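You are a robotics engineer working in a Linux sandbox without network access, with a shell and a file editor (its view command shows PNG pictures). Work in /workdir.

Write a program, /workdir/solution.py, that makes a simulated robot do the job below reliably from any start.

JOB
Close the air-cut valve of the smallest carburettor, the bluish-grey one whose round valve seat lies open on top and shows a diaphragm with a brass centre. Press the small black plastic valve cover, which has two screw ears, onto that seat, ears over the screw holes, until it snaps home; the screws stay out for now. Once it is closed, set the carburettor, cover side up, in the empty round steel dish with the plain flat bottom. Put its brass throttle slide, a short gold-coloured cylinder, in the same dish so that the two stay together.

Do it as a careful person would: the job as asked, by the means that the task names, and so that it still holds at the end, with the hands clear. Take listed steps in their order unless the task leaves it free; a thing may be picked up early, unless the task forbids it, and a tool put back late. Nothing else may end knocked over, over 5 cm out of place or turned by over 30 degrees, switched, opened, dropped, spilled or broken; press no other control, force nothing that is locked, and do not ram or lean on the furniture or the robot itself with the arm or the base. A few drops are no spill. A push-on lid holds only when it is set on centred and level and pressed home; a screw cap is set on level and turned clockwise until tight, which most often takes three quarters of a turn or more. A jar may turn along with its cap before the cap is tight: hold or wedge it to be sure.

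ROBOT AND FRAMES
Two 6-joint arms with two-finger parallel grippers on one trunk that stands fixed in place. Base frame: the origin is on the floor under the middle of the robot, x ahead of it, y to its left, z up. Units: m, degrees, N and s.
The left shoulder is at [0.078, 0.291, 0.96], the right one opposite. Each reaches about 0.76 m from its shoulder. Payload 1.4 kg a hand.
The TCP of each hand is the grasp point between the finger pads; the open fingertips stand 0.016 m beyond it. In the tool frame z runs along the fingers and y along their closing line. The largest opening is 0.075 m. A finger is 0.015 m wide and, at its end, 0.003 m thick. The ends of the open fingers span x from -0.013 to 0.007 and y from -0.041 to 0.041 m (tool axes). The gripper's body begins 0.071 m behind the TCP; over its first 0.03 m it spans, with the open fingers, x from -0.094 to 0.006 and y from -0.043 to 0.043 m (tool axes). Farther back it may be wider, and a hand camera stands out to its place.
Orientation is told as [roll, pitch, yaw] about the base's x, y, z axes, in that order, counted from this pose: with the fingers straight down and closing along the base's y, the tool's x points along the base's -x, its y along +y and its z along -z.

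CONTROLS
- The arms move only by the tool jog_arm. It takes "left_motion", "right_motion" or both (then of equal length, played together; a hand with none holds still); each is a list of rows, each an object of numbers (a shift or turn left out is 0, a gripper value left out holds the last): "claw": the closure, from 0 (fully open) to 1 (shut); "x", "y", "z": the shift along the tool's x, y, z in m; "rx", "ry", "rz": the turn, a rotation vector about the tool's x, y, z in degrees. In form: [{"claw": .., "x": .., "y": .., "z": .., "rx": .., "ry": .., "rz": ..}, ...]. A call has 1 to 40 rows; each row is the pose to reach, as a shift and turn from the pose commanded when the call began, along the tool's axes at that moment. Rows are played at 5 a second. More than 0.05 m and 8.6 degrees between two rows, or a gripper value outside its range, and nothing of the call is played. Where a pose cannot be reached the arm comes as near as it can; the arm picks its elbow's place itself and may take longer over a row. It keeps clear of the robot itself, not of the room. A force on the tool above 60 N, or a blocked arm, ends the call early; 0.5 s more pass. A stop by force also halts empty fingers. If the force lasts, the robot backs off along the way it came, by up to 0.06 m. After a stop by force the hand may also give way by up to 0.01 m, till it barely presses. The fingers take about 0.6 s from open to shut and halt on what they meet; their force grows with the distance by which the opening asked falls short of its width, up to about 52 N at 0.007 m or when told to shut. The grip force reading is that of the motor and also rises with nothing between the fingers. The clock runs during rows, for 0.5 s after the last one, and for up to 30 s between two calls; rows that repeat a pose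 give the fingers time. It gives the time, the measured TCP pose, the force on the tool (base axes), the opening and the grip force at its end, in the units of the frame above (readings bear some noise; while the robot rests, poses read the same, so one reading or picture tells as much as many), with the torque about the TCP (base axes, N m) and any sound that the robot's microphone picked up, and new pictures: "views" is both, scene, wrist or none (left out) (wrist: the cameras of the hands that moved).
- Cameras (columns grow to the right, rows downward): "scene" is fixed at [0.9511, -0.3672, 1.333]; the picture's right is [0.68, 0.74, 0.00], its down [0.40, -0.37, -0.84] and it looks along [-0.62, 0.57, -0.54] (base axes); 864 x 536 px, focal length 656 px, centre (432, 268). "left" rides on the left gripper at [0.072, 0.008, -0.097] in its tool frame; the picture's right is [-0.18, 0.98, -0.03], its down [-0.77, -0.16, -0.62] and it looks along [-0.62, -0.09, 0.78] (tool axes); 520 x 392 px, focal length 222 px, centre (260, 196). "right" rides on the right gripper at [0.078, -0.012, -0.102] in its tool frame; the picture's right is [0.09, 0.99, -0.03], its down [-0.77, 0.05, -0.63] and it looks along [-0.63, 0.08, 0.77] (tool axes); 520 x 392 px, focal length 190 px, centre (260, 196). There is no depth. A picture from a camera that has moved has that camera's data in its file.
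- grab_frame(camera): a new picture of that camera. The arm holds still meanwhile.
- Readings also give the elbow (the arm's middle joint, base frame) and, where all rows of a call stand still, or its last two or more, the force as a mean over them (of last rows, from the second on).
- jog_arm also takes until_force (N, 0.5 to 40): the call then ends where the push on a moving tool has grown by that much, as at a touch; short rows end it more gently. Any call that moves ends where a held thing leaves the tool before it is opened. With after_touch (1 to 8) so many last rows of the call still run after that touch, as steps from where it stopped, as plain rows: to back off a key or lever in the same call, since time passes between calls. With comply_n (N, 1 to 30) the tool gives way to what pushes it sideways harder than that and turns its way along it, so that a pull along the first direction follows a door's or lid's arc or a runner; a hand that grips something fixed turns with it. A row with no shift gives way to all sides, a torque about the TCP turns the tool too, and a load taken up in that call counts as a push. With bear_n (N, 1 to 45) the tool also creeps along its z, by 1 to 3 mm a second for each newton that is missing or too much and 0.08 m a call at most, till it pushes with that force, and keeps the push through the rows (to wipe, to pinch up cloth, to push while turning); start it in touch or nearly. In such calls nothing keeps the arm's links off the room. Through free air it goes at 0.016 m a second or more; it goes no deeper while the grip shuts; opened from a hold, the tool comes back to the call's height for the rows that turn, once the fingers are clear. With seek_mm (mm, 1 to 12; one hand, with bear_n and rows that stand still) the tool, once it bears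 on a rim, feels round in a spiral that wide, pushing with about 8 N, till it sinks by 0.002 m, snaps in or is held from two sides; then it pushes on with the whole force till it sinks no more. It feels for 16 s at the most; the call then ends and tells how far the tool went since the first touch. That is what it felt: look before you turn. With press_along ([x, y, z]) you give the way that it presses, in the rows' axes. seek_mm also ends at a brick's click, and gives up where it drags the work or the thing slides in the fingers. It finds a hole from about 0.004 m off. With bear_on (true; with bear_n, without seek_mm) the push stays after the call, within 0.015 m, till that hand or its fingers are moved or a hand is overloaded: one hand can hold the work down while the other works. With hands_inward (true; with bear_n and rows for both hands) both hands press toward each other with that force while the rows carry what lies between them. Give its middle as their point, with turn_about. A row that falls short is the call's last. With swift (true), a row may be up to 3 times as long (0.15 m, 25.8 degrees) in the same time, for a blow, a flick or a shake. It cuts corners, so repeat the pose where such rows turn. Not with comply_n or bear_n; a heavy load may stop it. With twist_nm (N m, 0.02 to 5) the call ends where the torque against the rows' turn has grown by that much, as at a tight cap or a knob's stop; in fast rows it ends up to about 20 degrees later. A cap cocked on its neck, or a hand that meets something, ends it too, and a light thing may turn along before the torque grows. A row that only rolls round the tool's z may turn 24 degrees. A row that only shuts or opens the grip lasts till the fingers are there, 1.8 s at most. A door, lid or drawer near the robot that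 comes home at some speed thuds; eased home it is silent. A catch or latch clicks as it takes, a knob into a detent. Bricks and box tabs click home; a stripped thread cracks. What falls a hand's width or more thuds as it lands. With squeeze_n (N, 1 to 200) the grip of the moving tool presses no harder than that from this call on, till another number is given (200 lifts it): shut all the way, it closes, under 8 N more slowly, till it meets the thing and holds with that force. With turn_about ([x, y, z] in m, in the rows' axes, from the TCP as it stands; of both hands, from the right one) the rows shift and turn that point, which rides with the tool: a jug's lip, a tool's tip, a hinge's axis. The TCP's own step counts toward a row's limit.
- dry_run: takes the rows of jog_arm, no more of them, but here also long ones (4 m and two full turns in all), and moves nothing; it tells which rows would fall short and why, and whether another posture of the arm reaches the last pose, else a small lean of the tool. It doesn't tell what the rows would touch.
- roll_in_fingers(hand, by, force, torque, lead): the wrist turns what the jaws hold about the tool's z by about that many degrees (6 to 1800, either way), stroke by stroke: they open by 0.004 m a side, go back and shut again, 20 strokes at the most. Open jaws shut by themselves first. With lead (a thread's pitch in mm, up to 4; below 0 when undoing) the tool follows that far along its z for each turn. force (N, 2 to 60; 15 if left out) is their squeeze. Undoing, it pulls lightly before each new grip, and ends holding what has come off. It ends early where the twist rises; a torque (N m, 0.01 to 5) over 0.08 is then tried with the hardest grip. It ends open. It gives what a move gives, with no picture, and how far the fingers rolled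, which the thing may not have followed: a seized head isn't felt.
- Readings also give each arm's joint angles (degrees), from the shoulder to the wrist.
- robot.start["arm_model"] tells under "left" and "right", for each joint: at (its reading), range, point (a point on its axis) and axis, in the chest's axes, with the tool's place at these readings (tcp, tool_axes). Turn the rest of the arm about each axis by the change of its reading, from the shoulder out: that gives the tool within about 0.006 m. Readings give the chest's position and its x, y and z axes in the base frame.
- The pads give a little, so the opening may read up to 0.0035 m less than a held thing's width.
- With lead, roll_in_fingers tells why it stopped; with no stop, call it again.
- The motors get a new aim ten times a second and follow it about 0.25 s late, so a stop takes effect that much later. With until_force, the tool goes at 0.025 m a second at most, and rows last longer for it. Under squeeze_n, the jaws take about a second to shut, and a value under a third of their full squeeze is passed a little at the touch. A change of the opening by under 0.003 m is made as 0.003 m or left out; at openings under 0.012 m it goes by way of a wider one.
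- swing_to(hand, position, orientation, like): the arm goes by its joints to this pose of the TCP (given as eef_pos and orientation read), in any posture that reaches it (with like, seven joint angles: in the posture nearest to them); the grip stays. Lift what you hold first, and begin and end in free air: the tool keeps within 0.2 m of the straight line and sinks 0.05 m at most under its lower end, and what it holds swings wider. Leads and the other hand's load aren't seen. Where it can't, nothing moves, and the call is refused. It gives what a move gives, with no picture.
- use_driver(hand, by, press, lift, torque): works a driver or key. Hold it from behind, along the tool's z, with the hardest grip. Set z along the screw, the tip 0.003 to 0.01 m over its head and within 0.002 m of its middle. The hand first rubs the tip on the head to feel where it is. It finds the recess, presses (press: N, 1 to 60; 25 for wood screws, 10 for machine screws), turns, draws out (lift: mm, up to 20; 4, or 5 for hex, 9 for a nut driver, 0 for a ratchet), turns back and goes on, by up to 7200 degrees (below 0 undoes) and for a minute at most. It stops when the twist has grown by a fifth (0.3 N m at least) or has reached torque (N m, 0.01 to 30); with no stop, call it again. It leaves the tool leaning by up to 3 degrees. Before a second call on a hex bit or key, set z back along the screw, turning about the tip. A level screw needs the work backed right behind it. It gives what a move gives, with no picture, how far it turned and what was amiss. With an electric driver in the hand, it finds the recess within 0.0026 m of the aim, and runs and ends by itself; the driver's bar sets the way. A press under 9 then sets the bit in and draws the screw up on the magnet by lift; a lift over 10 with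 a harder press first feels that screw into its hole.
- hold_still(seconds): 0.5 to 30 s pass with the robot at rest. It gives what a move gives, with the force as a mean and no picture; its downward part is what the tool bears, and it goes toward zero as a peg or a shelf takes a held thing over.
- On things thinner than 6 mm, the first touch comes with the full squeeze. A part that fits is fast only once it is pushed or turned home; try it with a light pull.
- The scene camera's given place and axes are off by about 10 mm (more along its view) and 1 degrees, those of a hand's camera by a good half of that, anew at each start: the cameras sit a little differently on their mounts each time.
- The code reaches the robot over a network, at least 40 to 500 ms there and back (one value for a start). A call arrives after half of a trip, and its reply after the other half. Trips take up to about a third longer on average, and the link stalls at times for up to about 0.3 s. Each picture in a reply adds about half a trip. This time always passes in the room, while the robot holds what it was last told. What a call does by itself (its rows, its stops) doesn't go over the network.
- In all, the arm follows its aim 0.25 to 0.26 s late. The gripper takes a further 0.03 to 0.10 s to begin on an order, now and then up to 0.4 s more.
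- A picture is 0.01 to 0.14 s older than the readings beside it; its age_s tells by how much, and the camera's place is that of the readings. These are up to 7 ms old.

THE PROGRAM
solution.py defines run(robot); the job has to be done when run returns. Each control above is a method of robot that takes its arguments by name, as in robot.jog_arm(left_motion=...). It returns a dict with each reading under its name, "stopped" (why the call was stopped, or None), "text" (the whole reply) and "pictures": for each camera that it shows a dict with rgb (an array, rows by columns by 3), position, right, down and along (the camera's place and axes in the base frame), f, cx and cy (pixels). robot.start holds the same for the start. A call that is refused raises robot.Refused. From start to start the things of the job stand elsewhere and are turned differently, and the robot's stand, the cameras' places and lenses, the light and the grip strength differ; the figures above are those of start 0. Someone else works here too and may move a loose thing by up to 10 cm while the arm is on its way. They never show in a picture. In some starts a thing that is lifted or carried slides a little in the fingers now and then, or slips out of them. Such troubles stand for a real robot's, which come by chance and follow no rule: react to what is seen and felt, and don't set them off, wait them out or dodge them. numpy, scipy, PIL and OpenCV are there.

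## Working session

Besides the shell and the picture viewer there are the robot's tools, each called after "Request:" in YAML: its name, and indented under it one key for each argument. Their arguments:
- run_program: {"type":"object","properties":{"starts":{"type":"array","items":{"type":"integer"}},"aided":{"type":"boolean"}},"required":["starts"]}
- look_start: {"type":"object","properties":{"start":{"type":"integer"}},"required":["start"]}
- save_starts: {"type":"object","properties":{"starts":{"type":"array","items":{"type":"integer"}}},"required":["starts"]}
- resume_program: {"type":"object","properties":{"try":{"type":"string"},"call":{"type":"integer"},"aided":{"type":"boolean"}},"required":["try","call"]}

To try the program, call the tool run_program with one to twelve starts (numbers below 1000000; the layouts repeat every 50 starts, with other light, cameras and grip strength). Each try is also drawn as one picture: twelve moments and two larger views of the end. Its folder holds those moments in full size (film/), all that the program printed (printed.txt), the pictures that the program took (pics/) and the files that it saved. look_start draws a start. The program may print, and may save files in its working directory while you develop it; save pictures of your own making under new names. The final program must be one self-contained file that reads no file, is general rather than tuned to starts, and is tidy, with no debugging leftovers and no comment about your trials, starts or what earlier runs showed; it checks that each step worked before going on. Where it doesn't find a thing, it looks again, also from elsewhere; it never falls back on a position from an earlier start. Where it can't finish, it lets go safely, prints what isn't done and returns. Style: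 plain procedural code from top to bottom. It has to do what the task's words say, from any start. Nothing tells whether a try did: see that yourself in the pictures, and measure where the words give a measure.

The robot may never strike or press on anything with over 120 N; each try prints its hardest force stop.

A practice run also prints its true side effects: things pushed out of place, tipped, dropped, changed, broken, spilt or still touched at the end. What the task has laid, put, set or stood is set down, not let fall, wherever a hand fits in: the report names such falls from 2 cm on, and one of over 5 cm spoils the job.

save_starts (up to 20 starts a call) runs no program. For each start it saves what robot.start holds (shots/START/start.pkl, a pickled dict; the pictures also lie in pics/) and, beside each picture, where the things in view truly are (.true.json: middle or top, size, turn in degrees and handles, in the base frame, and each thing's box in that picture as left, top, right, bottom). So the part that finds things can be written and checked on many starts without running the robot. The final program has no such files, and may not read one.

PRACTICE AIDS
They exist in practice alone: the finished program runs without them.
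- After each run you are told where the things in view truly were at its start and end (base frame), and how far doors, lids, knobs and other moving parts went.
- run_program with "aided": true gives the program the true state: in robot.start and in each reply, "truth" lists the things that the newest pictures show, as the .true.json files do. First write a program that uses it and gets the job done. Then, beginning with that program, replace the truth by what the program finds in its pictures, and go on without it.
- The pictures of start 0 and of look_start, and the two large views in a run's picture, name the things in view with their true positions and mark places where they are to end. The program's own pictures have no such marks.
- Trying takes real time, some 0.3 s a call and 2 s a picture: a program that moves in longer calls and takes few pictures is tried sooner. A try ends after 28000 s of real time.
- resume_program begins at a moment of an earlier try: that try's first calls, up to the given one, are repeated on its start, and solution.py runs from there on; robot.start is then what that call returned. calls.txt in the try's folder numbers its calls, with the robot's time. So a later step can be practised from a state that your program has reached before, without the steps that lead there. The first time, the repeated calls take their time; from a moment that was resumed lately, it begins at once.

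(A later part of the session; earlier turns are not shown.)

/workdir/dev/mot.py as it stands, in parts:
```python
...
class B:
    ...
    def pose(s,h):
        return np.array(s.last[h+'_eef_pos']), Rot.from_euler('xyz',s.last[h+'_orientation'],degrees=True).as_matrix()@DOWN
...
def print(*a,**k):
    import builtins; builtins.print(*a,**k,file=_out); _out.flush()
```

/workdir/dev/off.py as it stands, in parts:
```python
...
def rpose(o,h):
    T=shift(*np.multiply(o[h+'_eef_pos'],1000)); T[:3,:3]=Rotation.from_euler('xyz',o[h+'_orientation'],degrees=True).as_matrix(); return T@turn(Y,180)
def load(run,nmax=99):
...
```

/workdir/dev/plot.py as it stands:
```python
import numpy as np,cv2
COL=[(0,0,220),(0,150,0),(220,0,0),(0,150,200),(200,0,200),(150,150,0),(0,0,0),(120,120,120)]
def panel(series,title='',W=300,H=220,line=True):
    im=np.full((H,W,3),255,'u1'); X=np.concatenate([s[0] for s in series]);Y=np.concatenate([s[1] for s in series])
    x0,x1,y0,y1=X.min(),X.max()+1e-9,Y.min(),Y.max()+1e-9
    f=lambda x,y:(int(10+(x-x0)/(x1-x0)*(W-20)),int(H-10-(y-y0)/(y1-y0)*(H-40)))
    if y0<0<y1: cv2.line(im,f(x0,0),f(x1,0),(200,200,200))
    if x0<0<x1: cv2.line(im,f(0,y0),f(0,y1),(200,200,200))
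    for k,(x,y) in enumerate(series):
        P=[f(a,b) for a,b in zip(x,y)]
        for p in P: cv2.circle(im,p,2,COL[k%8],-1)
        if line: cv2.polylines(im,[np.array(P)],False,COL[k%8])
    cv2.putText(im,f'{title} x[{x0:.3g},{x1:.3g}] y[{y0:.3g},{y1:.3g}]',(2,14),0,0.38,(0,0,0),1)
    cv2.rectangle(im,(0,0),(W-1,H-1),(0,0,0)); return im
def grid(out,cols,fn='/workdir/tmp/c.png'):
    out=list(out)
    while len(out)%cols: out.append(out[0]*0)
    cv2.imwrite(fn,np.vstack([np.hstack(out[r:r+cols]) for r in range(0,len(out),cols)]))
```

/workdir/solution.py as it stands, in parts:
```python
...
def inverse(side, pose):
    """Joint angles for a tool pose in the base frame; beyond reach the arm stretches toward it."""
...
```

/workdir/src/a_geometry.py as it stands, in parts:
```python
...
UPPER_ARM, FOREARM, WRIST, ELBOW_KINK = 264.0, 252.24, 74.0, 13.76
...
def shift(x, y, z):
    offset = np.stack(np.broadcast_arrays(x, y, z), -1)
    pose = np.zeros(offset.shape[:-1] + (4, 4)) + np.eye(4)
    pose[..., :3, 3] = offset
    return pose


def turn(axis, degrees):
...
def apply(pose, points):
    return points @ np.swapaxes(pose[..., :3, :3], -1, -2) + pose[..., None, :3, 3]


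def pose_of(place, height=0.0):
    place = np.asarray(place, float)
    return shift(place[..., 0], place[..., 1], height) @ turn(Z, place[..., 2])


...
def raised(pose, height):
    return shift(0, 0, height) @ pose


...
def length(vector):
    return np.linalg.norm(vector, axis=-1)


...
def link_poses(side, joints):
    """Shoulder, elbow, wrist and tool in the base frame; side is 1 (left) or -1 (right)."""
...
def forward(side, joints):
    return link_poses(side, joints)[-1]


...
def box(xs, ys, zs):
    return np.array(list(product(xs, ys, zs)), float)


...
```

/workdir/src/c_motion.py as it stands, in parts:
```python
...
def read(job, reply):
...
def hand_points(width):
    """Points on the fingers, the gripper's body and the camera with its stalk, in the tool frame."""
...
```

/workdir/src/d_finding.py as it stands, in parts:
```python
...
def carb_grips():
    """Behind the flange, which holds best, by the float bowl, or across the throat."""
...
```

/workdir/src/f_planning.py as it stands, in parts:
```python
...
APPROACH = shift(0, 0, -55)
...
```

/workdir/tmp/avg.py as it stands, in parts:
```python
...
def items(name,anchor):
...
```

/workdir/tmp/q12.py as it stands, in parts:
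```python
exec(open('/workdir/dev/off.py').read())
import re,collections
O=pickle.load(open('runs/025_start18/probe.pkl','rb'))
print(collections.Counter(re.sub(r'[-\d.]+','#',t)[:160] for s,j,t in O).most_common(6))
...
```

```bash
cd /workdir && cat > tmp/q13.py <<'E'
exec(open('/workdir/dev/off.py').read())
import re,collections
O=pickle.load(open('runs/025_start18/probe.pkl','rb'))
print(collections.Counter(re.sub(r'[-\d.]+','#',t)[:200] for s,j,t in O).most_common(6))
rows=[]
for s,j,t in O:
    L=link_poses(s,j); w=L[2][:3,3]*[1,s,1]; w2=(L[2]@turn(Y,j[3]+ELBOW_KINK)@shift(0,0,WRIST))[:3,3]*[1,s,1]; e=L[1][:3,3]*[1,s,1]
    bad='row 3' in t
    rows.append((int(bad and 'body' in t),int(bad),w,w2,L[3][:3,3]*[1,s,1],e,j))
for r in sorted(rows,key=lambda r:-r[2][0]):
    if r[2][0]>150 and r[2][1]<450: print(r[0],r[1],r[2].round(),r[3].round(),r[4].round(),r[6].round())
E
python tmp/q13.py; cat runs/024_start6/out.txt | grep -n -B3 -A3 body | head -40
```

```text
[('every row is in reach', 227), ("left hand would fall short: row # (row #: the arm would meet the robot's body; short by # m and # degrees; no clear posture reaches the last pose from here; it does with the tool turned by [#, #, #] d", 15), ("right hand would fall short: row # (row #: the arm would meet the robot's body; short by # m and # degrees; no clear posture reaches the last pose from here; it does with the tool turned by [#, #, #] ", 13), ("left hand would fall short: row # (row #: the arm would meet the robot's body; short by # m and # degrees; no clear posture reaches the last pose from here)", 4), ("right hand would fall short: row # (row #: the arm would meet the robot's body; short by # m and # degrees; no clear posture reaches the last pose from here)", 1)]
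0 0 [ 260.   56. 1105.] [ 253.   64. 1032.] [266.  86. 862.] [ 51.  15. 101.  58.  22. 111.]
0 0 [ 259.  348. 1082.] [ 258.  347. 1008.] [257. 372. 838.] [ -13.   -5.  129.   44.   -6. -103.]
0 0 [ 259.  261. 1058.] [255. 261. 984.] [262. 317. 822.] [ 11.  -2. 133.  38.  34.  95.]
0 0 [ 259. -143.  999.] [ 283. -197.  956.] [ 302. -306.  823.] [ 66.  61.  50.   2. -12.  -8.]
0 0 [ 259.  -25. 1112.] [ 286.  -70. 1060.] [ 372. -117.  918.] [-59.  28.  81.  12. -22. -21.]
0 0 [ 259.  123. 1144.] [ 262.  120. 1070.] [238. 146. 902.] [-42.   2. 107.  55.   0.   7.]
0 0 [ 259. -131. 1128.] [ 267. -149. 1056.] [ 280. -155.  885.] [-65.  50.  40.  60. -13. -39.]
0 0 [ 259.   37. 1104.] [ 292.   -7. 1055.] [343. -90. 913.] [53. 18. 97.  2. -4. -4.]
0 0 [ 258.  391. 1078.] [ 271.  397. 1006.] [271. 395. 834.] [ 25.  -2. 127.  29.  -9. -36.]
0 0 [ 257.   32. 1029.] [291. -15. 983.] [ 351. -101.  847.] [ 54.  28. 104. -17.  -1.  -1.]
0 0 [ 256.  234. 1044.] [268. 230. 971.] [266. 234. 799.] [ 19.   2. 133.  21.  -9. -43.]
0 0 [ 254.  343. 1032.] [287. 350. 966.] [327. 345. 798.] [-12.   3. 136.  -0.  -9. -17.]
0 0 [ 254.  309. 1045.] [258. 309. 971.] [253. 324. 800.] [  3.  -1. 136.  28.   9.  72.]
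0 0 [ 254.  344. 1087.] [ 281.  350. 1018.] [303. 393. 853.] [-13.  -7. 130.  22.  23.  45.]
0 0 [ 254.  149. 1024.] [292. 120. 968.] [333.  51. 815.] [ 38.  14. 126. -14. -14. -16.]
0 0 [ 252.  372. 1056.] [259. 374. 983.] [253. 357. 812.] [-20.  -1. 132.  29.   7.  52.]
0 0 [ 252.  136. 1024.] [284. 109. 963.] [312.  49. 804.] [ 40.  15. 124.  -8. -15. -20.]
0 0 [ 252.  430. 1093.] [ 269.  442. 1022.] [271. 475. 853.] [ 34.  -1. 122.  29. -20. -50.]
0 0 [ 251.  105. 1091.] [ 248.  107. 1017.] [240.  91. 846.] [ 46.   8. 113.  48.   8. 110.]
0 0 [ 250.  300. 1057.] [ 312.  300. 1015.] [424. 315. 886.] [ -0.  -4. 135. -21.  -7.  -4.]
0 0 [ 250.  258. 1137.] [ 283.  251. 1071.] [332. 276. 908.] [ 12. -14. 122.  31.  21.  35.]
0 0 [ 249.  393. 1069.] [254. 395. 995.] [234. 372. 826.] [ 26.  -2. 130.  34.  -2. -24.]
0 0 [ 249.    6. 1053.] [249.   5. 979.] [222.  -6. 810.] [57. 27. 97. 41.  5. 79.]
0 0 [ 248.  -30. 1005.] [255. -43. 933.] [352.  -6. 795.] [60. 39. 91. 26. 51. 76.]
0 0 [ 248.  354. 1057.] [253. 356. 983.] [246. 365. 812.] [-16.  -3. 134.  31. -10. -68.]
0 0 [ 247.  334. 1005.] [304. 344. 960.] [387. 427. 834.] [-10.   9. 140. -35.  29.  20.]
0 0 [ 246.   34. 1114.] [ 249.   28. 1041.] [230.  30. 870.] [55. 16. 97. 48.  6. 50.]
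0 0 [ 245.  396. 1114.] [ 286.  417. 1056.] [314. 507. 913.] [ 27.  -9. 124.  13. -32. -34.]
0 0 [ 245.  124. 1128.] [ 276.   94. 1068.] [297.  25. 912.] [ 44.   0. 112.  18. -18. -23.]
0 0 [ 245.  206. 1070.] [261. 198. 999.] [315. 253. 845.] [-27.  -3. 130.  24. -39. -68.]
0 0 [ 245.  184. 1071.] [ 294.  154. 1025.] [410. 162. 899.] [-32.  -1. 128. -12. -30. -22.]
0 0 [ 244.  265. 1145.] [ 263.  262. 1073.] [269. 255. 901.] [-11. -17. 122.  46.  10.  33.]
0 0 [ 244.  -82. 1095.] [ 248.  -91. 1022.] [236. -86. 851.] [64. 38. 69. 52.  7. 44.]
0 0 [244.  91. 957.] [283.  46. 913.] [296. -74. 791.] [-49.  33. 120. -41.  30.  20.]
0 0 [ 243.  114. 1065.] [265.  92. 998.] [290.  73. 828.] [-45.   9. 119.  13.  -4.  -8.]
0 0 [ 243.  396. 1111.] [ 243.  396. 1037.] [239. 438. 870.] [ -28.   -9.  125.   51.   -1. -112.]
0 0 [ 243.  -50. 1134.] [ 254.  -72. 1064.] [286. -83. 895.] [62. 29. 74. 44. 17. 40.]
0 0 [ 243.  230. 1173.] [ 252.  227. 1100.] [250. 226. 928.] [ 21. -16. 115.  59.  12.  58.]
0 0 [ 243.  -75. 1142.] [ 255. -101. 1073.] [ 272. -121.  903.] [64. 34. 65. 45.  6. 13.]
0 0 [ 243.  139. 1029.] [274. 111. 968.] [308.  64. 806.] [ 41.  12. 126.  -6.  -7. -11.]
0 0 [ 243.  413. 1045.] [256. 422. 973.] [257. 439. 802.] [-32.   4. 131.  19.  16.  52.]
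0 0 [ 242.   23. 1152.] [ 246.   18. 1078.] [300.  45. 917.] [-57.  15.  90.  57. -35. -82.]
0 0 [ 242.  270. 1061.] [242. 270. 987.] [220. 237. 820.] [ -9.  -6. 136.  36.  -1. -65.]
0 0 [ 240.  349. 1158.] [ 266.  356. 1089.] [284. 368. 919.] [ 15. -18. 120.  43.  -7. -17.]
0 0 [ 240.  119. 1051.] [ 280.   80. 1002.] [376.  42. 865.] [ 45.  10. 122. -15.  18.  15.]
0 0 [ 239.   86. 1063.] [ 272.   47. 1010.] [304. -33. 861.] [-50.  13. 115.  -5.  13.  13.]
0 0 [ 239.  449. 1041.] [246. 455. 968.] [323. 377. 835.] [ 40.   8. 128.  24.  54.  81.]
0 0 [ 238.   49. 1115.] [ 241.   45. 1041.] [214.  51. 871.] [ 55.  13. 102.  48.   4.  41.]
0 0 [ 238. -114. 1018.] [ 249. -141.  950.] [ 346. -139.  808.] [-67.  50.  65.  27. -44. -58.]
0 0 [ 237.  348. 1011.] [284. 360. 955.] [357. 380. 800.] [-15.   6. 141. -22.   0.   0.]
0 0 [ 237.  374. 1150.] [ 244.  377. 1077.] [251. 369. 905.] [-23. -16. 120.  56. -17. -71.]
0 0 [ 237.  209. 1083.] [ 261.  197. 1014.] [316. 228. 854.] [ 27.  -7. 130.  21.  30.  51.]
0 0 [ 237. -156. 1141.] [ 246. -180. 1072.] [ 253. -195.  900.] [-69.  56.  26.  64.  -2.  -6.]
0 0 [ 236.   93. 1114.] [ 266.   57. 1057.] [345.  29. 907.] [ 50.   5. 110.  11.  20.  22.]
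0 0 [ 235.   70. 1125.] [ 262.   35. 1065.] [296. -19. 906.] [ 53.   8. 105.  17.  -3.  -4.]
0 0 [ 235.  -94. 1061.] [ 250. -129.  997.] [ 305. -161.  837.] [-66.  42.  70.  23. -20. -30.]
0 0 [ 234.  137. 1063.] [ 278.   95. 1020.] [387.  55. 893.] [ 43.   5. 124. -18.  19.  13.]
0 0 [ 234. -122. 1062.] [ 240. -136.  990.] [ 349. -108.  859.] [68. 48. 60. 47. 55. 75.]
0 0 [ 234.  240. 1043.] [277. 226. 985.] [328. 167. 831.] [-19.  -3. 138.  -7.  19.  23.]
0 0 [ 234.  361. 1094.] [ 248.  365. 1022.] [288. 304. 866.] [-19. -12. 132.  35. -39. -72.]
0 0 [ 233.  167. 1060.] [ 275.  134. 1010.] [392. 159. 886.] [-38.   1. 129. -11. -41. -31.]
0 0 [ 232.   10. 1065.] [243.  -8. 994.] [247. -13. 822.] [59. 24. 99. 27.  2.  8.]
1 1 [ 232. -194. 1045.] [ 236. -206.  973.] [ 293. -202.  810.] [-71.  72.  18.  67. -33. -72.]
0 0 [ 232.  203. 1169.] [ 246.  195. 1097.] [247. 173. 926.] [-29. -15. 116.  53.  19.  56.]
0 0 [ 232.  144. 1075.] [ 250.  127. 1005.] [320. 158. 851.] [ 42.   2. 124.  20.  37.  59.]
0 0 [ 232.  209. 1126.] [ 255.  196. 1057.] [288. 203. 888.] [ 28. -13. 124.  34.  16.  36.]
0 0 [ 231.  442. 1064.] [237. 447. 990.] [257. 432. 820.] [-40.   2. 128.  31. -23. -75.]
0 0 [ 231. -159. 1112.] [ 231. -159. 1038.] [ 203. -169.  868.] [-70.  55.  34.  77.  -5. -89.]
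0 0 [ 230.  340. 1008.] [280. 352. 955.] [362. 373. 805.] [ 13.   5. 143. -26.  -1.  -1.]
0 0 [ 230.  323. 1078.] [ 242.  324. 1005.] [230. 329. 833.] [  8. -13. 136.  33.   5.  28.]
1 1 [ 230. -165. 1017.] [ 227. -156.  943.] [ 307. -114.  797.] [ 70.  62.  44.  68.  46. 100.]
0 0 [ 230. -116. 1137.] [ 237. -134. 1065.] [ 237. -136.  893.] [ 68.  42.  52.  57.  -6. -21.]
0 0 [ 229.  192. 1164.] [ 247.  181. 1093.] [269. 185. 923.] [ 32. -15. 116.  48.  15.  41.]
0 0 [ 229.  119. 1051.] [236. 113. 978.] [234. 129. 807.] [ 47.   9. 123.  27.  -6. -37.]
0 0 [ 228.   26. 1093.] [ 240.    6. 1022.] [245.  -1. 850.] [ 58.  18. 101.  30.   0.   1.]
0 0 [ 228. -175.  995.] [ 246. -226.  944.] [ 324. -290.  805.] [-71.  66.  40.  14. -24. -21.]
0 0 [ 227. -117. 1040.] [ 246. -165.  987.] [ 293. -236.  838.] [-68.  48.  64.  10.  -8.  -8.]
0 0 [ 226.  -51. 1106.] [ 244.  -89. 1045.] [ 278. -136.  883.] [-65.  30.  80.  23.  -6.  -8.]
0 0 [ 226.  115. 1125.] [ 219.  123. 1052.] [226. 137. 881.] [ 48.  -1. 114.  61.  18. 114.]
0 0 [ 226.   28. 1151.] [ 226.   28. 1077.] [208.  67. 911.] [-59.  12.  93.  61.   0.   7.]
0 0 [ 225.  184. 1049.] [263. 158. 991.] [310. 105. 834.] [-35.  -0. 134.  -6.   8.  10.]
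0 0 [ 224.  275. 1096.] [ 269.  267. 1038.] [322. 180. 899.] [ -9. -17. 135.  10.  37.  37.]
0 0 [ 223. -144. 1095.] [ 228. -159. 1023.] [ 226. -157.  851.] [-70.  50.  48.  56.  -6. -23.]
0 0 [ 223. -173. 1092.] [ 233. -204. 1026.] [ 291. -229.  866.] [-71.  60.  31.  50. -26. -41.]
0 0 [ 222.  360. 1055.] [214. 357. 982.] [247. 242. 859.] [ 20.  -8. 139.  42.  59.  98.]
0 0 [222. 381. 972.] [274. 408. 927.] [379. 429. 793.] [-27.  18. 144. -48. -12.  -9.]
1 1 [ 219. -114. 1053.] [ 223. -123.  980.] [ 213. -103.  809.] [-69.  46.  66.  47.  -1.  -6.]
1 1 [ 219.  333. 1041.] [219. 333. 967.] [212. 372. 800.] [ 12.  -7. 143.  31.   1.  92.]
0 0 [ 218.   38. 1062.] [223.  30. 989.] [246.  35. 819.] [-59.  18. 108.  33. -21. -71.]
0 0 [ 218.  202. 1098.] [ 237.  190. 1028.] [257. 192. 857.] [ 32. -12. 131.  30.  13.  35.]
0 0 [ 218.  -38. 1100.] [ 220.  -42. 1026.] [280. -20. 866.] [-65.  27.  85.  50. -36. -84.]
0 0 [217. 231. 969.] [273. 207. 926.] [341. 108. 803.] [-24.  18. 146. -52.  27.  18.]
0 0 [ 217.  274. 1093.] [ 257.  268. 1031.] [312. 275. 869.] [ -9. -19. 136.  16.  -9. -14.]
0 0 [ 217.  435. 1099.] [ 250.  463. 1038.] [257. 550. 890.] [ 41.  -7. 126.  11. -30. -35.]
0 0 [ 217.  422. 1147.] [ 212.  418. 1073.] [228. 392. 904.] [-38. -14. 120.  64. -25. -99.]
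0 0 [ 214.  254. 1164.] [ 232.  248. 1092.] [240. 227. 922.] [-17. -24. 123.  53.  18.  50.]
0 0 [ 213.   22. 1119.] [ 221.    6. 1047.] [220.   9. 875.] [61. 14. 98. 40. -1. -4.]
1 1 [ 211.  113. 1033.] [236.  83. 969.] [300.  68. 810.] [-51.  11. 127.  -3. -22. -32.]
0 0 [ 211.   -9. 1029.] [228. -42. 965.] [324. -49. 823.] [ 64.  29. 100.   7.  41.  48.]
0 0 [ 211.  -89. 1137.] [ 223. -120. 1071.] [ 266. -147.  907.] [69. 34. 65. 40. 19. 32.]
0 0 [ 210.  398. 1172.] [ 207.  396. 1098.] [203. 410. 927.] [ 33. -20. 118.  71.  10. 107.]
0 0 [ 210.   57. 1063.] [212.  55. 989.] [259.  81. 826.] [ 58.  14. 113.  37.  33.  87.]
0 0 [ 210.   82. 1091.] [ 240.   39. 1039.] [336.   5. 901.] [ 55.   6. 115.  -0.  27.  24.]
0 0 [ 210.  202. 1060.] [225. 192. 988.] [283. 238. 833.] [ 33.  -7. 137.  22.  38.  67.]
0 0 [ 208.  140. 1143.] [ 210.  138. 1069.] [228. 151. 898.] [-47.  -9. 117.  56. -22. -84.]
0 0 [ 208.  423. 1044.] [220. 433. 971.] [238. 428. 800.] [-40.  -1. 137.  18. -17. -54.]
0 0 [ 207.  244. 1094.] [ 230.  235. 1024.] [235. 160. 869.] [ 21. -19. 136.  29. -36. -59.]
0 0 [ 207.  122. 1114.] [ 231.   93. 1051.] [273.  66. 886.] [-50.  -4. 119.  20.  -9. -15.]
0 0 [ 207. -171. 1061.] [ 208. -177.  987.] [ 226. -176.  816.] [73. 58. 41. 62. 20. 76.]
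0 0 [ 206.  156. 1095.] [ 200.  162. 1022.] [251. 229. 871.] [ 45.  -7. 127.  53.  44.  99.]
0 0 [ 206.  101. 1084.] [ 227.   71. 1020.] [331.  89. 883.] [ 54.   4. 120.  13.  45.  51.]
1 1 [ 205.  311. 1067.] [206. 311. 993.] [205. 286. 823.] [  4. -18. 143.  40.  -6. -81.]
0 0 [ 205. -172. 1112.] [ 212. -195. 1042.] [ 227. -208.  871.] [73. 57. 31. 59. 11. 30.]
0 0 [ 205. -118. 1075.] [ 221. -165. 1020.] [ 222. -249.  870.] [-71.  44.  64.  16.  13.  13.]
0 0 [ 203.  305. 1045.] [253. 307. 990.] [312. 413. 868.] [ -2. -14. 146.  -9.  47.  39.]
0 0 [ 203.  -91. 1081.] [ 216. -128. 1018.] [ 337. -133.  895.] [-70.  37.  73.  23. -53. -52.]
0 0 [ 202.  221. 1072.] [ 221.  211. 1001.] [221. 163. 836.] [-29. -14. 139.  25.  27.  56.]
0 0 [ 202.  -72. 1074.] [ 200.  -66. 1000.] [268. -32. 846.] [69. 34. 80. 57. 41. 98.]
0 0 [ 202.   -9. 1054.] [211. -30. 984.] [244. -40. 815.] [ 65.  25. 100.  23.  19.  45.]
0 0 [ 201.   69. 1072.] [ 217.   43. 1005.] [236.  20. 835.] [ 59.  10. 116.  16.   3.   7.]
0 0 [ 200.  412. 1034.] [243. 447. 986.] [361. 435. 861.] [ 39.  -2. 140. -22.  37.  27.]
0 0 [ 199.  431. 1097.] [ 213.  444. 1025.] [295. 389. 884.] [-43. -11. 130.  32. -48. -70.]
0 0 [ 199.  264. 1071.] [ 225.  258. 1002.] [270. 299. 841.] [-14. -19. 142.  22. -29. -51.]
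0 0 [ 199.  398. 1167.] [ 214.  409. 1095.] [212. 408. 923.] [ 35. -22. 121.  54.   2.   7.]
0 0 [ 198.  -45. 1146.] [ 196.  -41. 1073.] [273.  -4. 923.] [68. 24. 79. 67. 45. 95.]
0 0 [ 197.  279. 1001.] [237. 273. 939.] [280. 187. 796.] [ -9.   0. 152. -19.  38.  43.]
0 0 [ 195.  -36. 1154.] [ 201.  -52. 1082.] [204. -54. 910.] [68. 21. 81. 50.  8. 30.]
1 1 [ 194.   47. 1054.] [194.  47. 980.] [199.  49. 808.] [-62.  16. 114.  37. -16. -89.]
0 0 [ 193.  312. 1058.] [217. 314. 988.] [240. 397. 840.] [  5. -20. 146.  21. -42. -62.]
0 0 [ 191.  129. 1111.] [ 223.   86. 1060.] [238. -12. 920.] [-53.  -7. 123.   4.  22.  19.]
0 0 [ 189.  313. 1148.] [ 203.  314. 1075.] [213. 355. 908.] [  6. -32. 130.  57. -27. -67.]
0 0 [189. 262. 978.] [230. 251. 918.] [309. 337. 792.] [-16.   9. 154. -33. -49. -47.]
1 1 [ 188.  211. 1032.] [213. 193. 964.] [270. 206. 803.] [ 35.  -6. 145.   2.  25.  43.]
0 0 [ 187. -153. 1083.] [ 191. -164. 1010.] [ 275. -155.  860.] [74. 50. 51. 56. 44. 77.]
1 1 [ 187.  372. 1023.] [182. 369. 949.] [223. 284. 805.] [ 30.  -6. 148.  28.  48.  96.]
0 0 [ 187.  387. 1089.] [ 210.  403. 1021.] [221. 444. 854.] [-34. -20. 138.  25.  18.  37.]
0 0 [ 186.  -13. 1125.] [ 188.  -18. 1051.] [287.  16. 914.] [-68.  18.  92.  52. -52. -85.]
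0 0 [ 186.  -96. 1114.] [ 192. -117. 1044.] [ 204. -127.  872.] [-72.  35.  69.  45. -10. -30.]
1 1 [ 186.  183. 1039.] [214. 157. 976.] [268. 141. 814.] [-43.  -5. 141.  -2. -14. -22.]
0 0 [ 184.  123. 1158.] [ 196.  106. 1087.] [215. 101. 916.] [ 55. -11. 115.  46.  14.  39.]
0 0 [ 184.  315. 1060.] [ 230.  320. 1003.] [306. 296. 851.] [ -7. -23. 147.   2. -16. -19.]
0 0 [ 183.  174. 1056.] [198. 160. 985.] [235. 166. 818.] [-46.  -7. 138.  19. -22. -53.]
0 0 [ 183. -192. 1013.] [ 198. -250.  970.] [ 289. -331.  849.] [-76.  66.  37.   9. -29. -19.]
0 0 [ 183.  314. 1083.] [ 224.  319. 1021.] [285. 289. 863.] [  7. -28. 144.  17.  20.  27.]
0 0 [ 182.  198. 1137.] [ 199.  185. 1066.] [203. 179. 894.] [ 40. -23. 128.  45.  -5. -16.]
0 0 [ 181.  -10. 1144.] [ 191.  -38. 1076.] [227. -61. 909.] [-69.  16.  91.  36. -17. -33.]
0 0 [ 178.  389. 1140.] [ 204.  409. 1073.] [220. 453. 908.] [ 37. -27. 129.  37. -16. -29.]
1 1 [ 178.  -26. 1031.] [185. -47. 961.] [304. -28. 838.] [70. 30. 99. 20. 58. 70.]
1 1 [ 177.  338. 1080.] [ 195.  343. 1009.] [196. 344. 837.] [ 18. -28. 144.  34.  -1.  -5.]
0 0 [ 176.  -56. 1106.] [ 171.  -40. 1034.] [220.  -4. 873.] [ 72.  27.  84.  69.  33. 113.]
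0 0 [ 176.  276. 1095.] [ 231.  264. 1048.] [323. 224. 908.] [-12. -31. 142.   5.   9.   8.]
0 0 [ 174.  177. 1072.] [ 202.  146. 1011.] [278. 135. 857.] [ 47. -13. 138.   7.  24.  31.]
0 0 [ 173.  -52. 1015.] [ 192. -113.  977.] [ 238. -224.  854.] [ 72.  36.  93. -22.   4.   2.]
1 1 [ 173. -114. 1007.] [ 187. -165.  956.] [ 258. -235.  816.] [-75.  47.  74.  -1. -23. -21.]
0 0 [ 172.  420. 1090.] [ 192.  442. 1022.] [262. 429. 865.] [ 47. -17. 136.  23.  33.  51.]
0 0 [ 172.   48. 1083.] [ 174.   43. 1009.] [276.  82. 876.] [ 66.  10. 113.  39.  54.  85.]
1 1 [ 171.  220. 1052.] [189. 206. 982.] [238. 228. 818.] [ 36. -17. 147.  19.  28.  56.]
0 0 [ 171.   85. 1148.] [ 177.   72. 1075.] [234.  83. 914.] [-63.  -4. 111.  48. -33. -71.]
1 1 [ 170.  276. 1049.] [197. 270. 981.] [248. 342. 833.] [ 12. -24. 151.  18.  41.  59.]
0 0 [ 169.  263. 1056.] [214. 247. 999.] [293. 252. 847.] [ 19. -25. 150.   2.  15.  17.]
0 0 [ 168.  330. 1058.] [212. 342. 999.] [273. 376. 842.] [-15. -27. 150.   5.   9.  11.]
0 0 [ 166.  300. 1088.] [ 216.  300. 1034.] [297. 323. 884.] [  0. -35. 145.  13. -11. -11.]
1 1 [ 163.   28. 1045.] [174.   1. 977.] [205. -20. 809.] [ 69.  18. 113.  12.  16.  32.]
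0 0 [ 162.  250. 1087.] [ 213.  224. 1040.] [324. 234. 908.] [ 26. -32. 144.   3.  25.  19.]
0 0 [ 161.  121. 1122.] [ 176.   94. 1054.] [235.  83. 893.] [-61. -10. 123.  29. -26. -44.]
0 0 [ 160.  445. 1105.] [ 183.  479. 1044.] [222. 521. 881.] [-55. -16. 131.  17.  -5.  -7.]
1 1 [ 159.  338. 1032.] [198. 353. 971.] [251. 376. 809.] [ 21. -22. 155.  -1.  -1.  -1.]
0 0 [ 156.  255. 1133.] [ 182.  243. 1065.] [223. 254. 898.] [ 25. -38. 136.  45.  18.  37.]
0 0 [ 154.  410. 1069.] [ 183.  443. 1010.] [279. 442. 867.] [-49. -19. 143.   6. -35. -38.]
1 1 [ 153.  338. 1138.] [ 184.  351. 1072.] [214. 374. 904.] [-22. -40. 136.  44.   7.  15.]
1 1 [ 153.  313. 1043.] [181. 317. 975.] [226. 254. 821.] [ -8. -30. 155.  19. -36. -55.]
1 1 [ 153.  -49. 1025.] [164. -92. 965.] [ 283. -115.  843.] [-75.  33.  96.   1. -51. -46.]
0 0 [ 152.  423. 1075.] [ 180.  460. 1018.] [243. 501. 863.] [-53. -17. 140.   4. -13. -15.]
22-278 inspect ettor* 0.70 (396 -19 17) moved 0.3
23-278 PICK ettor left w34 h0 l45
24-282  confirm ettor 0.59 (0.1 0.1 0.6) 0.74 (-0.5 0.1 1.0) D 0.38/4 0.72/0 jump (-0.7 0.8 0.2) n420
25:284    >> jog_arm None ["left hand out of reach, approached as far as the arm can: row 4 (row 4: the arm would meet the robot's body; short by 0.004 m and 0.0 degrees)"]
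26-284 !! TROUBLE move a pose was out of reach
27-284  let_go w51.6 
28-343 inspect dish 0.63 (419 303 0) moved 0.6
29-347 inspect ettor* 0.74 (396 -19 17) moved 0.0
30-351 inspect slide 0.76 (350 168 142) moved 0.4
31-351 PICK ettor left w34 h0 l52
32:353    >> jog_arm None ["left hand out of reach, approached as far as the arm can: row 13 (row 13: the arm would meet the robot's body; short by 0.01 m and 1.0 degrees)"]
33-353 !! TROUBLE pick a pose was out of reach
```

View /workdir/start0/pics/000_scene.png

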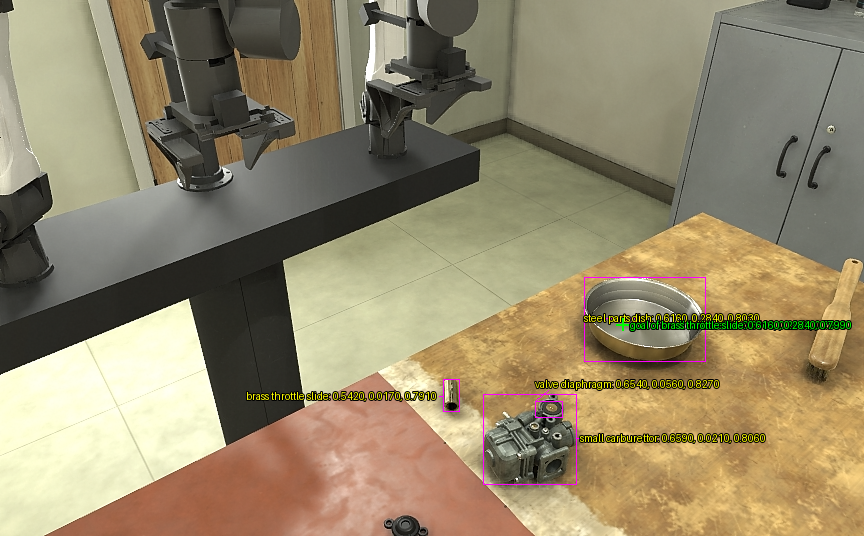

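```bash
cd /workdir && cat > tmp/q13.py <<'E'
exec(open('/workdir/dev/off.py').read())
import re,collections
O=pickle.load(open('runs/025_start18/probe.pkl','rb'))
T=np.array([forward(s,j) for s,j,t in O]); bad=np.array(['row 3' in t for s,j,t in O])
short=np.array([float((re.findall(r'short by (\S+)',t) or [0])[-1])*1000 for s,j,t in O])
res=[]
for px,pz in product(range(-100,61,10),range(-240,-39,10)):
    P=(T@[px,0,pz,1])[:,:3]
    for x0,z0 in product((100,120,140,160),(850,870,890,910,930)):
        d=np.hypot(np.maximum(P[:,0]-x0,0),np.maximum(P[:,2]-z0,0))
        res.append((((d<=d[bad].max())&~bad).sum(),px,pz,x0,z0,d[bad].max().round()))
print(sorted(res)[:10])
for name,pts in dict(hand=hand_points(75),body=box((-95,7),(-46,46),(-60,-95)),wide=box((-95,7),(-70,70),(-60,-110)),w2=box((-90,0),(-85,85),(-70,-110)),w3=box((-70,-20),(-85,85),(-70,-110)),w4=box((-70,-20),(-110,110),(-70,-110))).items():
    res=[]
    P=apply(T,pts)
    for x0,z0 in product((100,120,140,160),(850,870,890,910,930)):
        d=np.hypot(np.maximum(P[...,0]-x0,0),np.maximum(P[...,2]-z0,0)).min(1)
        res.append((((d<=d[bad].max())&~bad).sum(),x0,z0,d[bad].max().round()))
    print(name,sorted(res)[:4])
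E
python tmp/q13.py
```

```text
[(np.int64(89), 0, -140, 100, 930, np.float64(117.0)), (np.int64(90), 10, -140, 100, 930, np.float64(111.0)), (np.int64(91), -10, -140, 100, 930, np.float64(125.0)), (np.int64(91), -10, -110, 100, 890, np.float64(143.0)), (np.int64(92), -20, -140, 100, 930, np.float64(133.0)), (np.int64(92), 0, -110, 100, 890, np.float64(136.0)), (np.int64(92), 20, -100, 100, 870, np.float64(130.0)), (np.int64(93), -40, -140, 100, 930, np.float64(149.0)), (np.int64(93), -30, -140, 100, 930, np.float64(141.0)), (np.int64(93), -30, -130, 100, 910, np.float64(151.0))]
hand [(np.int64(106), 100, 890, np.float64(60.0)), (np.int64(113), 100, 910, np.float64(55.0)), (np.int64(113), 120, 910, np.float64(40.0)), (np.int64(119), 120, 930, np.float64(35.0))]
body [(np.int64(119), 120, 850, np.float64(116.0)), (np.int64(122), 140, 870, np.float64(92.0)), (np.int64(128), 100, 850, np.float64(135.0)), (np.int64(128), 140, 850, np.float64(106.0))]
wide [(np.int64(130), 140, 870, np.float64(85.0)), (np.int64(136), 120, 850, np.float64(111.0)), (np.int64(142), 160, 890, np.float64(64.0)), (np.int64(143), 100, 850, np.float64(130.0))]
w2 [(np.int64(138), 120, 850, np.float64(118.0)), (np.int64(147), 140, 870, np.float64(96.0)), (np.int64(152), 100, 850, np.float64(136.0)), (np.int64(152), 120, 870, np.float64(110.0))]
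w3 [(np.int64(142), 140, 850, np.float64(126.0)), (np.int64(144), 140, 870, np.float64(111.0)), (np.int64(144), 160, 890, np.float64(85.0)), (np.int64(149), 120, 850, np.float64(137.0))]
w4 [(np.int64(150), 140, 850, np.float64(125.0)), (np.int64(150), 140, 870, np.float64(109.0)), (np.int64(153), 160, 890, np.float64(85.0)), (np.int64(155), 120, 850, np.float64(136.0))]
```

```bash
cd /workdir && grep -n -A25 "^def run" solution.py | head -50; cat > tmp/q14.py <<'E'
exec(open('/workdir/dev/off.py').read())
job,allv,log=pickle.load(open('/workdir/runs/024_start6/job.pkl','rb'))
for i,(n,k,o) in enumerate(log):
    if 'body' in o['text']:
        j=inverse(1,rpose(o,'left')); L=link_poses(1,j); print(i,j,L[2][:3,3],(L[2]@turn(Y,j[3]+ELBOW_KINK)@shift(0,0,WRIST))[:3,3],L[3][:3,3], o['text'].split('\n')[0][-80:])
E
python tmp/q14.py
```

```text
1412:def run(robot):
1413-    job = begin(robot)
1414-    for _ in range(MOST_STEPS):
1415-        if not attempt(job, advance):
1416-            attempt(job, stand_back)
1417-        if job.stage == len(STAGES) or job.setbacks > MOST_SETBACKS:
1418-            break
1419-    if not attempt(job, stand_back):
1420-        attempt(job, stand_back)
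1421-    left = STAGES[job.stage:]
1422-    print('Not done: ' + ', '.join(left) if left else 'Done')
1423:def run(robot):
1424-    job=begin(robot); stand_back(job); out=[]
1425-    for arm in job.arms:
1426-        n=0
1427-        while n<130:
1428-            r=job.random.uniform
1429-            pose=raised(hand_pose(r(200,460),r(-350,750)*arm.side,r(0,130),r(-90,90),r(0,60)),780)
1430-            j=inverse(arm.side,pose); L=link_poses(arm.side,j)
1431-            if joint_margin(j)<3 or L[2][0,3]>260: continue
1432-            v=to_vector(invert(forward(arm.side,arm.command))@forward(arm.side,np.linspace(arm.command,j,4)[1:])); v[:,:3]/=1000
1433-            o=robot.dry_run(**{arm.name+'_motion':[dict(zip(('x','y','z','rx','ry','rz'),s)) for s in v.tolist()]})
1434-            out.append((arm.side,j,o['text'])); n+=1
1435-    pickle.dump(out,open('probe.pkl','wb'))
1436-
1437-# ======== development only
1438-import pickle, time, traceback, builtins
1439-np.set_printoptions(linewidth=200,precision=2,suppress=True)
1440-_out=open('out.txt','w'); DBG={'log':[],'truth':{},'n':0,'t':0}
1441-def dbg(*a):
1442-    builtins.print(DBG['n'],*a,file=_out); _out.flush()
1443-class Spy:
1444-    def __init__(s,r):
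1445-        s.r=r; s.start=r.start; s.Refused=r.Refused; s.note('start',{},r.start)
1446-    def note(s,n,k,o):
1447-        DBG['log'].append((n,k,{a:b for a,b in o.items() if a!='pictures'})); DBG['t']=o.get('t',DBG['t'])
1448-        for t in o.get('truth') or []: DBG['truth'][t['name']]=t
--
1463:def run(robot):
1464-    t0=time.process_time()
1465-    try: _run(Spy(robot))
1466-    except Exception: dbg(traceback.format_exc()); builtins.print('CRASH',traceback.format_exc()[-300:])
1467-    finally:
1468-        dbg('cpu',time.process_time()-t0,'sim',DBG['t'])
1469-        job=DBG['job']; job.robot=None
1470-        for v in ALLV:
1471-            for k in ('grey','warmth','free','looks','tone','edges'): vars(v).pop(k,None)
1472-        job.links=np.array(job.links,'f4')
1473-        keep=Record(**{k:v for k,v in vars(job).items() if k in('arms','views','links','errors','misfit')})
1474-        pickle.dump((keep,ALLV,DBG['log']),open('job.pkl','wb'))Traceback (most recent call last):
  File "/workdir/tmp/q14.py", line 2, in <module>
    job,allv,log=pickle.load(open('/workdir/runs/024_start6/job.pkl','rb'))
                             ~~~~^^^^^^^^^^^^^^^^^^^^^^^^^^^^^^^^^^^^^^^^^
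FileNotFoundError: [Errno 2] No such file or directory: '/workdir/runs/024_start6/job.pkl'
```

```bash
cd /workdir && cat > tmp/q14.py <<'E'
exec(open('/workdir/dev/off.py').read())
import re
G=carb_grips()
for g in G[1:3]:
  for up in (0,25):
    p=raised(pose_of((396,-19,17)),780+up)@g.pose@APPROACH
    j=inverse(1,p); L=link_poses(1,j); print(j.round(),L[2][:3,3].round(),(L[2]@turn(Y,j[3]+ELBOW_KINK)@shift(0,0,WRIST))[:3,3].round(),L[3][:3,3].round())
O=pickle.load(open('runs/025_start18/probe.pkl','rb'))
bad=np.array(['row 3' in t for s,j,t in O])
S=np.array([s for s,j,t in O]); J=np.array([j for s,j,t in O])
W=np.array([link_poses(s,j)[2] for s,j,t in O]); W2=W@turn(Y,J[:,3]+ELBOW_KINK)@shift(0,0,WRIST)
res=[]
for px,pz in product(range(-100,101,10),range(-80,81,10)):
    P=(W2@[px,0,pz,1])[:,:3]
    for x0,z0 in product((80,100,120,140,160),(850,870,890,910,930)):
        d=np.hypot(np.maximum(P[:,0]-x0,0),np.maximum(P[:,2]-z0,0))
        c=min(((d<=t)&~bad).sum()+3*((d>t)&bad).sum() for t in d[bad])
        res.append((int(c),px,pz,x0,z0))
print(sorted(res)[:6])
T=np.array([forward(s,j) for s,j,t in O])
for i in np.flatnonzero(bad): print(S[i],(W[i,:3,3]*[1,S[i],1]).round(),(W2[i,:3,3]*[1,S[i],1]).round(),(T[i,:3,3]*[1,S[i],1]).round(),'cam',((T[i]@[85,0,-120,1])[:3]*[1,S[i],1]).round(),'rear',((T[i]@[-90,0,-90,1])[:3]*[1,S[i],1]).round(),re.findall(r'short by (\S+)',O[i][2])[-1:])
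E
python tmp/q14.py
```

```text
[-65.  36.  78.  43. -44. -78.] [ 234.  -66. 1068.] [238. -76. 995.] [321. -50. 846.]
[-65.  34.  76.  48. -44. -78.] [ 234.  -66. 1093.] [ 238.  -76. 1020.] [321. -50. 871.]
[-68.  38.  80.  42. -52. -81.] [ 213.  -74. 1050.] [217. -82. 977.] [316. -52. 840.]
[-68.  35.  78.  46. -52. -81.] [ 213.  -74. 1075.] [ 217.  -82. 1002.] [316. -52. 865.]
[(32, 30, 50, 140, 850), (32, 60, 30, 120, 890), (32, 70, 30, 100, 870), (32, 70, 40, 80, 850), (32, 70, 50, 100, 850), (32, 70, 60, 120, 850)]
1 [ 194.   47. 1054.] [194.  47. 980.] [199.  49. 808.] cam [ 96.  -4. 899.] rear [253.  78. 920.] ['0.015']
1 [  88.    7. 1048.] [ 92. -35. 987.] [206. -74. 865.] cam [ 68. -27. 853.] rear [176. -64. 988.] ['0.049']
1 [ 205.  311. 1067.] [206. 311. 993.] [205. 286. 823.] cam [197. 189. 933.] rear [211. 365. 922.] ['0.02']
1 [ 211.  113. 1033.] [236.  83. 969.] [300.  68. 810.] cam [163. 100. 854.] rear [316.  65. 937.] ['0.028']
1 [ 153.  -49. 1025.] [164. -92. 965.] [ 283. -115.  843.] cam [139. -87. 831.] rear [ 251. -109.  967.] ['0.066']
1 [ 177.  338. 1080.] [ 195.  343. 1009.] [196. 344. 837.] cam [ 92. 299. 931.] rear [255. 369. 947.] ['0.077']
1 [ 232. -194. 1045.] [ 236. -206.  973.] [ 293. -202.  810.] cam [ 156. -211.  862.] rear [ 317. -200.  935.] ['0.016']
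1 [ 129.  -64. 1025.] [ 136. -100.  960.] [ 201. -138.  806.] cam [ 78. -66. 841.] rear [ 209. -142.  933.] ['0.081']
1 [ 187.  372. 1023.] [182. 369. 949.] [223. 284. 805.] cam [160. 416. 822.] rear [220. 290. 932.] ['0.054']
1 [ 116.  -73. 1059.] [ 122. -113.  998.] [ 211. -156.  857.] cam [ 79. -93. 869.] rear [ 201. -151.  984.] ['0.004']
1 [ 133.  178. 1037.] [128. 185. 964.] [206. 243. 822.] cam [ 88. 156. 836.] rear [199. 237. 949.] ['0.028']
1 [ 219. -114. 1053.] [ 223. -123.  980.] [ 213. -103.  809.] cam [167. -14. 917.] rear [ 248. -172.  910.] ['0.011']
1 [ 219.  333. 1041.] [219. 333. 967.] [212. 372. 800.] cam [198. 459. 918.] rear [227. 286. 892.] ['0.022']
1 [ 186.  183. 1039.] [214. 157. 976.] [268. 141. 814.] cam [137. 181. 865.] rear [291. 134. 939.] ['0.015']
1 [ 150.  280. 1036.] [180. 273. 968.] [210. 266. 799.] cam [ 85. 294. 872.] rear [252. 256. 919.] ['0.108']
1 [ 144.  208. 1033.] [179. 170. 979.] [202.  82. 834.] cam [165. 223. 853.] rear [201.  86. 961.] ['0.024']
1 [ 173. -114. 1007.] [ 187. -165.  956.] [ 258. -235.  816.] cam [ 153. -133.  827.] rear [ 250. -227.  943.] ['0.045']
1 [ 159.  338. 1032.] [198. 353. 971.] [251. 376. 809.] cam [124. 322. 860.] rear [273. 385. 934.] ['0.016']
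1 [ 110.   16. 1041.] [119. -36. 989.] [ 200. -104.  854.] cam [ 88. -10. 859.] rear [187. -93. 980.] ['0.034']
-1 [ 163.   28. 1045.] [174.   1. 977.] [205. -20. 809.] cam [ 97.  53. 876.] rear [237. -42. 931.] ['0.02']
-1 [ 145.  308. 1137.] [ 177.  311. 1070.] [210. 326. 902.] cam [ 92. 272. 971.] rear [ 246.  343. 1023.] ['0.053']
-1 [ 153.  338. 1138.] [ 184.  351. 1072.] [214. 374. 904.] cam [111. 293. 971.] rear [ 244.  398. 1026.] ['0.038']
-1 [ 153.  313. 1043.] [181. 317. 975.] [226. 254. 821.] cam [142. 370. 855.] rear [231. 248. 948.] ['0.021']
-1 [ 178.  -26. 1031.] [185. -47. 961.] [304. -28. 838.] cam [160. -51. 826.] rear [273. -33. 961.] ['0.039']
-1 [ 118.  351. 1053.] [150. 378. 992.] [236. 368. 843.] cam [ 92. 384. 868.] rear [236. 368. 970.] ['0.022']
-1 [ 171.  220. 1052.] [189. 206. 982.] [238. 228. 818.] cam [114. 172. 873.] rear [262. 239. 943.] ['0.003']
-1 [ 188.  211. 1032.] [213. 193. 964.] [270. 206. 803.] cam [135. 175. 853.] rear [292. 211. 928.] ['0.028']
-1 [ 111.  199. 1036.] [129. 163. 974.] [242. 165. 844.] cam [ 95. 162. 841.] rear [218. 165. 969.] ['0.038']
-1 [ 170.  276. 1049.] [197. 270. 981.] [248. 342. 833.] cam [164. 223. 856.] rear [247. 341. 960.] ['0.013']
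-1 [ 135. -156.  993.] [ 145. -213.  946.] [ 227. -293.  817.] cam [ 121. -190.  813.] rear [ 209. -275.  942.] ['0.097']
-1 [ 142.  331. 1041.] [170. 342. 974.] [238. 268. 834.] cam [139. 376. 845.] rear [230. 277. 961.] ['0.028']
-1 [ 230. -165. 1017.] [ 227. -156.  943.] [ 307. -114.  797.] cam [ 178. -181.  818.] rear [ 304. -116.  924.] ['0.009']
-1 [ 111.  245. 1063.] [119. 237. 989.] [214. 312. 867.] cam [ 99. 222. 855.] rear [189. 293. 990.] ['0.026']
```

```bash
cd /workdir && cat > tmp/q14.py <<'E'
exec(open('/workdir/dev/off.py').read())
import re
O=pickle.load(open('runs/025_start18/probe.pkl','rb'))
bad=np.array(['row 3' in t for s,j,t in O])
S=np.array([s for s,j,t in O])
T=np.array([forward(s,j) for s,j,t in O])
C=(T@[85,0,-120,1])[:,:3]; C[:,1]*=S
for g in carb_grips()[1:3]:
  for up in (0,25): print((raised(pose_of((396,-19,17)),780+up)@g.pose@APPROACH@[85,0,-120,1]).round())
print('good near',[tuple(c.round().astype(int).tolist()) for c in C[~bad] if c[0]<205 and c[2]<1000])
L=pickle.load(open('tmp/layouts.pkl','rb')); print(type(L), list(L.items())[:1] if isinstance(L,dict) else L[0])
E
python tmp/q14.py
```

```text
[182. -93. 871.   1.]
[182. -93. 896.   1.]
[175. -95. 847.   1.]
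[175. -95. 872.   1.]
good near [(136, 679, 939), (173, 663, 962), (99, 57, 964), (198, -23, 933), (201, 709, 829), (190, -127, 884), (90, 719, 912), (185, 519, 823), (172, 491, 918), (99, 109, 942), (171, -104, 969), (69, 368, 934), (133, 2, 924), (117, 504, 884), (158, 284, 911), (199, -142, 823), (158, 351, 905), (148, -68, 912), (145, 308, 931), (162, 254, 880), (82, -75, 888), (143, 523, 882), (170, 165, 938), (133, 722, 895), (66, 371, 916), (201, 257, 864), (73, -53, 902), (188, 150, 901), (175, 327, 968), (106, 644, 869), (131, 366, 936), (168, 205, 890), (71, 34, 876), (130, 127, 909), (65, 465, 900), (166, 472, 860), (189, 283, 919), (114, 589, 917), (123, 455, 904), (180, 300, 998), (58, 590, 906), (62, -17, 901), (129, 48, 892), (115, 9, 973), (161, 316, 921), (163, -173, 912), (114, -201, 981), (51, 572, 831), (159, 140, 943), (107, 88, 909), (198, -87, 983), (127, 533, 825), (169, 550, 891), (129, 77, 978), (133, 591, 857), (195, 343, 1000), (200, 646, 888), (149, -77, 947), (100, 675, 883), (179, -234, 836), (131, 622, 836), (186, 339, 990), (176, -17, 966), (185, -90, 883), (148, -32, 921), (129, 543, 958), (113, -48, 956), (96, 708, 977), (153, 40, 871), (62, 758, 889), (140, 503, 967), (176, 257, 921), (124, 6, 897), (181, 227, 972), (106, 143, 885), (175, 299, 939), (187, 316, 917), (169, 340, 882), (189, 101, 886), (134, 181, 937), (146, 703, 899), (168, 597, 804), (108, 694, 874), (151, -75, 963), (150, 306, 882), (114, 724, 910), (86, -80, 909), (91, 642, 940), (173, 110, 971), (136, 157, 891), (196, 361, 864), (135, 409, 886), (104, -184, 898), (140, 15, 880), (177, 221, 908), (181, 98, 939), (123, 423, 898), (174, 459, 992), (96, 131, 997), (181, 531, 852), (161, 178, 959), (95, 219, 962), (165, 503, 976), (171, 477, 888), (196, -1, 951), (159, 408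, 888), (141, 512, 928), (163, 114, 899), (174, 78, 912), (201, -21, 938), (164, -41, 966), (198, 54, 909), (157, 507, 897), (195, 159, 900), (174, 478, 941), (126, 738, 914), (141, 247, 923), (134, -41, 922), (120, 461, 882), (186, 64, 889), (135, -127, 951), (109, -88, 921), (143, 442, 954), (150, 243, 878), (182, -88, 842), (139, 29, 877), (172, 149, 869), (195, 466, 828), (155, 119, 909), (138, 276, 984), (112, 540, 957), (120, -2, 885), (140, -96, 880), (137, -50, 953), (128, 420, 933), (178, -38, 838), (111, -141, 894), (96, 355, 959), (174, 470, 897), (106, 552, 952), (176, 472, 891), (120, 74, 983), (129, 38, 976), (181, 449, 914), (133, 444, 882), (130, 558, 965), (143, -66, 949), (109, 668, 946), (174, 28, 964), (174, 562, 779), (191, -25, 979), (131, -170, 887), (73, 451, 902), (166, 556, 906)]
<class 'dict'> [(0, {'carb': (659.0, 21.0, 163.0), 'dish': (616.0, 284.0, 144.0), 'slide': (542.0, 17.0, 140.0)})]
```

```bash
cd /workdir && python - <<'E'
import pickle
L=pickle.load(open('tmp/layouts.pkl','rb'))
for k in ('carb','dish','slide','cover'):
    print(k,sorted((v[k][:2],s) for s,v in L.items() if k in v)[:5])
print(sorted(L))
E
```

```text
carb [((366.0, 30.0), 24), ((374.0, -31.0), 11), ((375.0, -125.0), 23), ((375.0, 31.0), 8), ((383.0, -76.0), 20)]
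dish [((326.0, 241.0), 22), ((342.0, 198.0), 31), ((384.0, 659.0), 12), ((397.0, 257.0), 28), ((402.0, 228.0), 14)]
slide [((191.0, 78.0), 22), ((212.0, 89.0), 26), ((228.0, 573.0), 12), ((254.0, -26.0), 14), ((258.0, 119.0), 8)]
cover [((231.0, -418.0), 2), ((261.0, -383.0), 4), ((295.0, -355.0), 10), ((304.0, -192.0), 20), ((339.0, -240.0), 23)]
[0, 1, 2, 3, 4, 5, 6, 7, 8, 9, 10, 11, 12, 13, 14, 15, 16, 17, 18, 19, 20, 21, 22, 23, 24, 25, 26, 27, 28, 29, 30, 31, 32, 33, 34, 35, 36, 37, 38, 39]
```

```bash
cd /workdir && cat > tmp/q14.py <<'E'
exec(open('/workdir/dev/off.py').read())
import re
O=pickle.load(open('runs/025_start18/probe.pkl','rb'))
bad=np.array(['row 3' in t for s,j,t in O])
T=np.array([forward(s,j) for s,j,t in O])
def gap(P,x0,z0,r,y0=480):
    x,y,z=np.moveaxis(P,-1,0)
    bar=length(np.maximum(np.stack([x-x0,abs(y)-y0,z-z0],-1),0))
    return np.minimum(bar,np.hypot(x-60,abs(y)-300)-r).min(-1)
res=[]
for px,py,pz in product((-60,-40,-20),(50,60,70,80,90),(-70,-85,-100)):
  P=apply(T,np.array([(85,0,-120),(px,py,pz),(px,-py,pz)]))
  for x0,z0,r in product((120,130,140,150),(830,840,850,860),(30,40,50)):
    d=gap(P,x0,z0,r); res.append((int(((d<=d[bad].max())&~bad).sum()),px,py,pz,x0,z0,r,round(d[bad].max())))
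for r in sorted(res)[:12]: print(r)
_,px,py,pz,x0,z0,r,_=sorted(res)[0]
d=gap(apply(T,np.array([(85,0,-120),(px,py,pz),(px,-py,pz)])),x0,z0,r)
print(np.sort(d[bad]).round(),np.sort(d[~bad])[:30].round())
E
python tmp/q14.py
```

```text
(15, -20, 90, -70, 150, 850, 30, 31)
(18, -20, 90, -70, 150, 850, 40, 31)
(19, -20, 80, -70, 150, 850, 30, 36)
(19, -20, 90, -70, 150, 850, 50, 31)
(20, -20, 80, -70, 150, 840, 30, 42)
(20, -20, 90, -70, 150, 840, 30, 41)
(20, -20, 90, -70, 150, 860, 30, 28)
(21, -20, 70, -70, 150, 850, 40, 36)
(21, -20, 80, -70, 140, 850, 30, 38)
(21, -20, 80, -70, 150, 850, 40, 33)
(21, -20, 80, -70, 150, 860, 40, 28)
(21, -20, 90, -70, 140, 840, 30, 44)
[-4.  0.  0.  0.  0.  0.  0.  2.  3.  3.  3.  5.  5.  9. 10. 10. 10. 13. 13. 14. 15. 16. 16. 18. 19. 20. 22. 23. 26. 26. 28. 31. 31.] [19. 21. 26. 27. 28. 28. 28. 29. 29. 29. 29. 30. 30. 30. 31. 32. 32. 32. 32. 32. 33. 35. 35. 35. 36. 37. 38. 38. 39. 39.]
```

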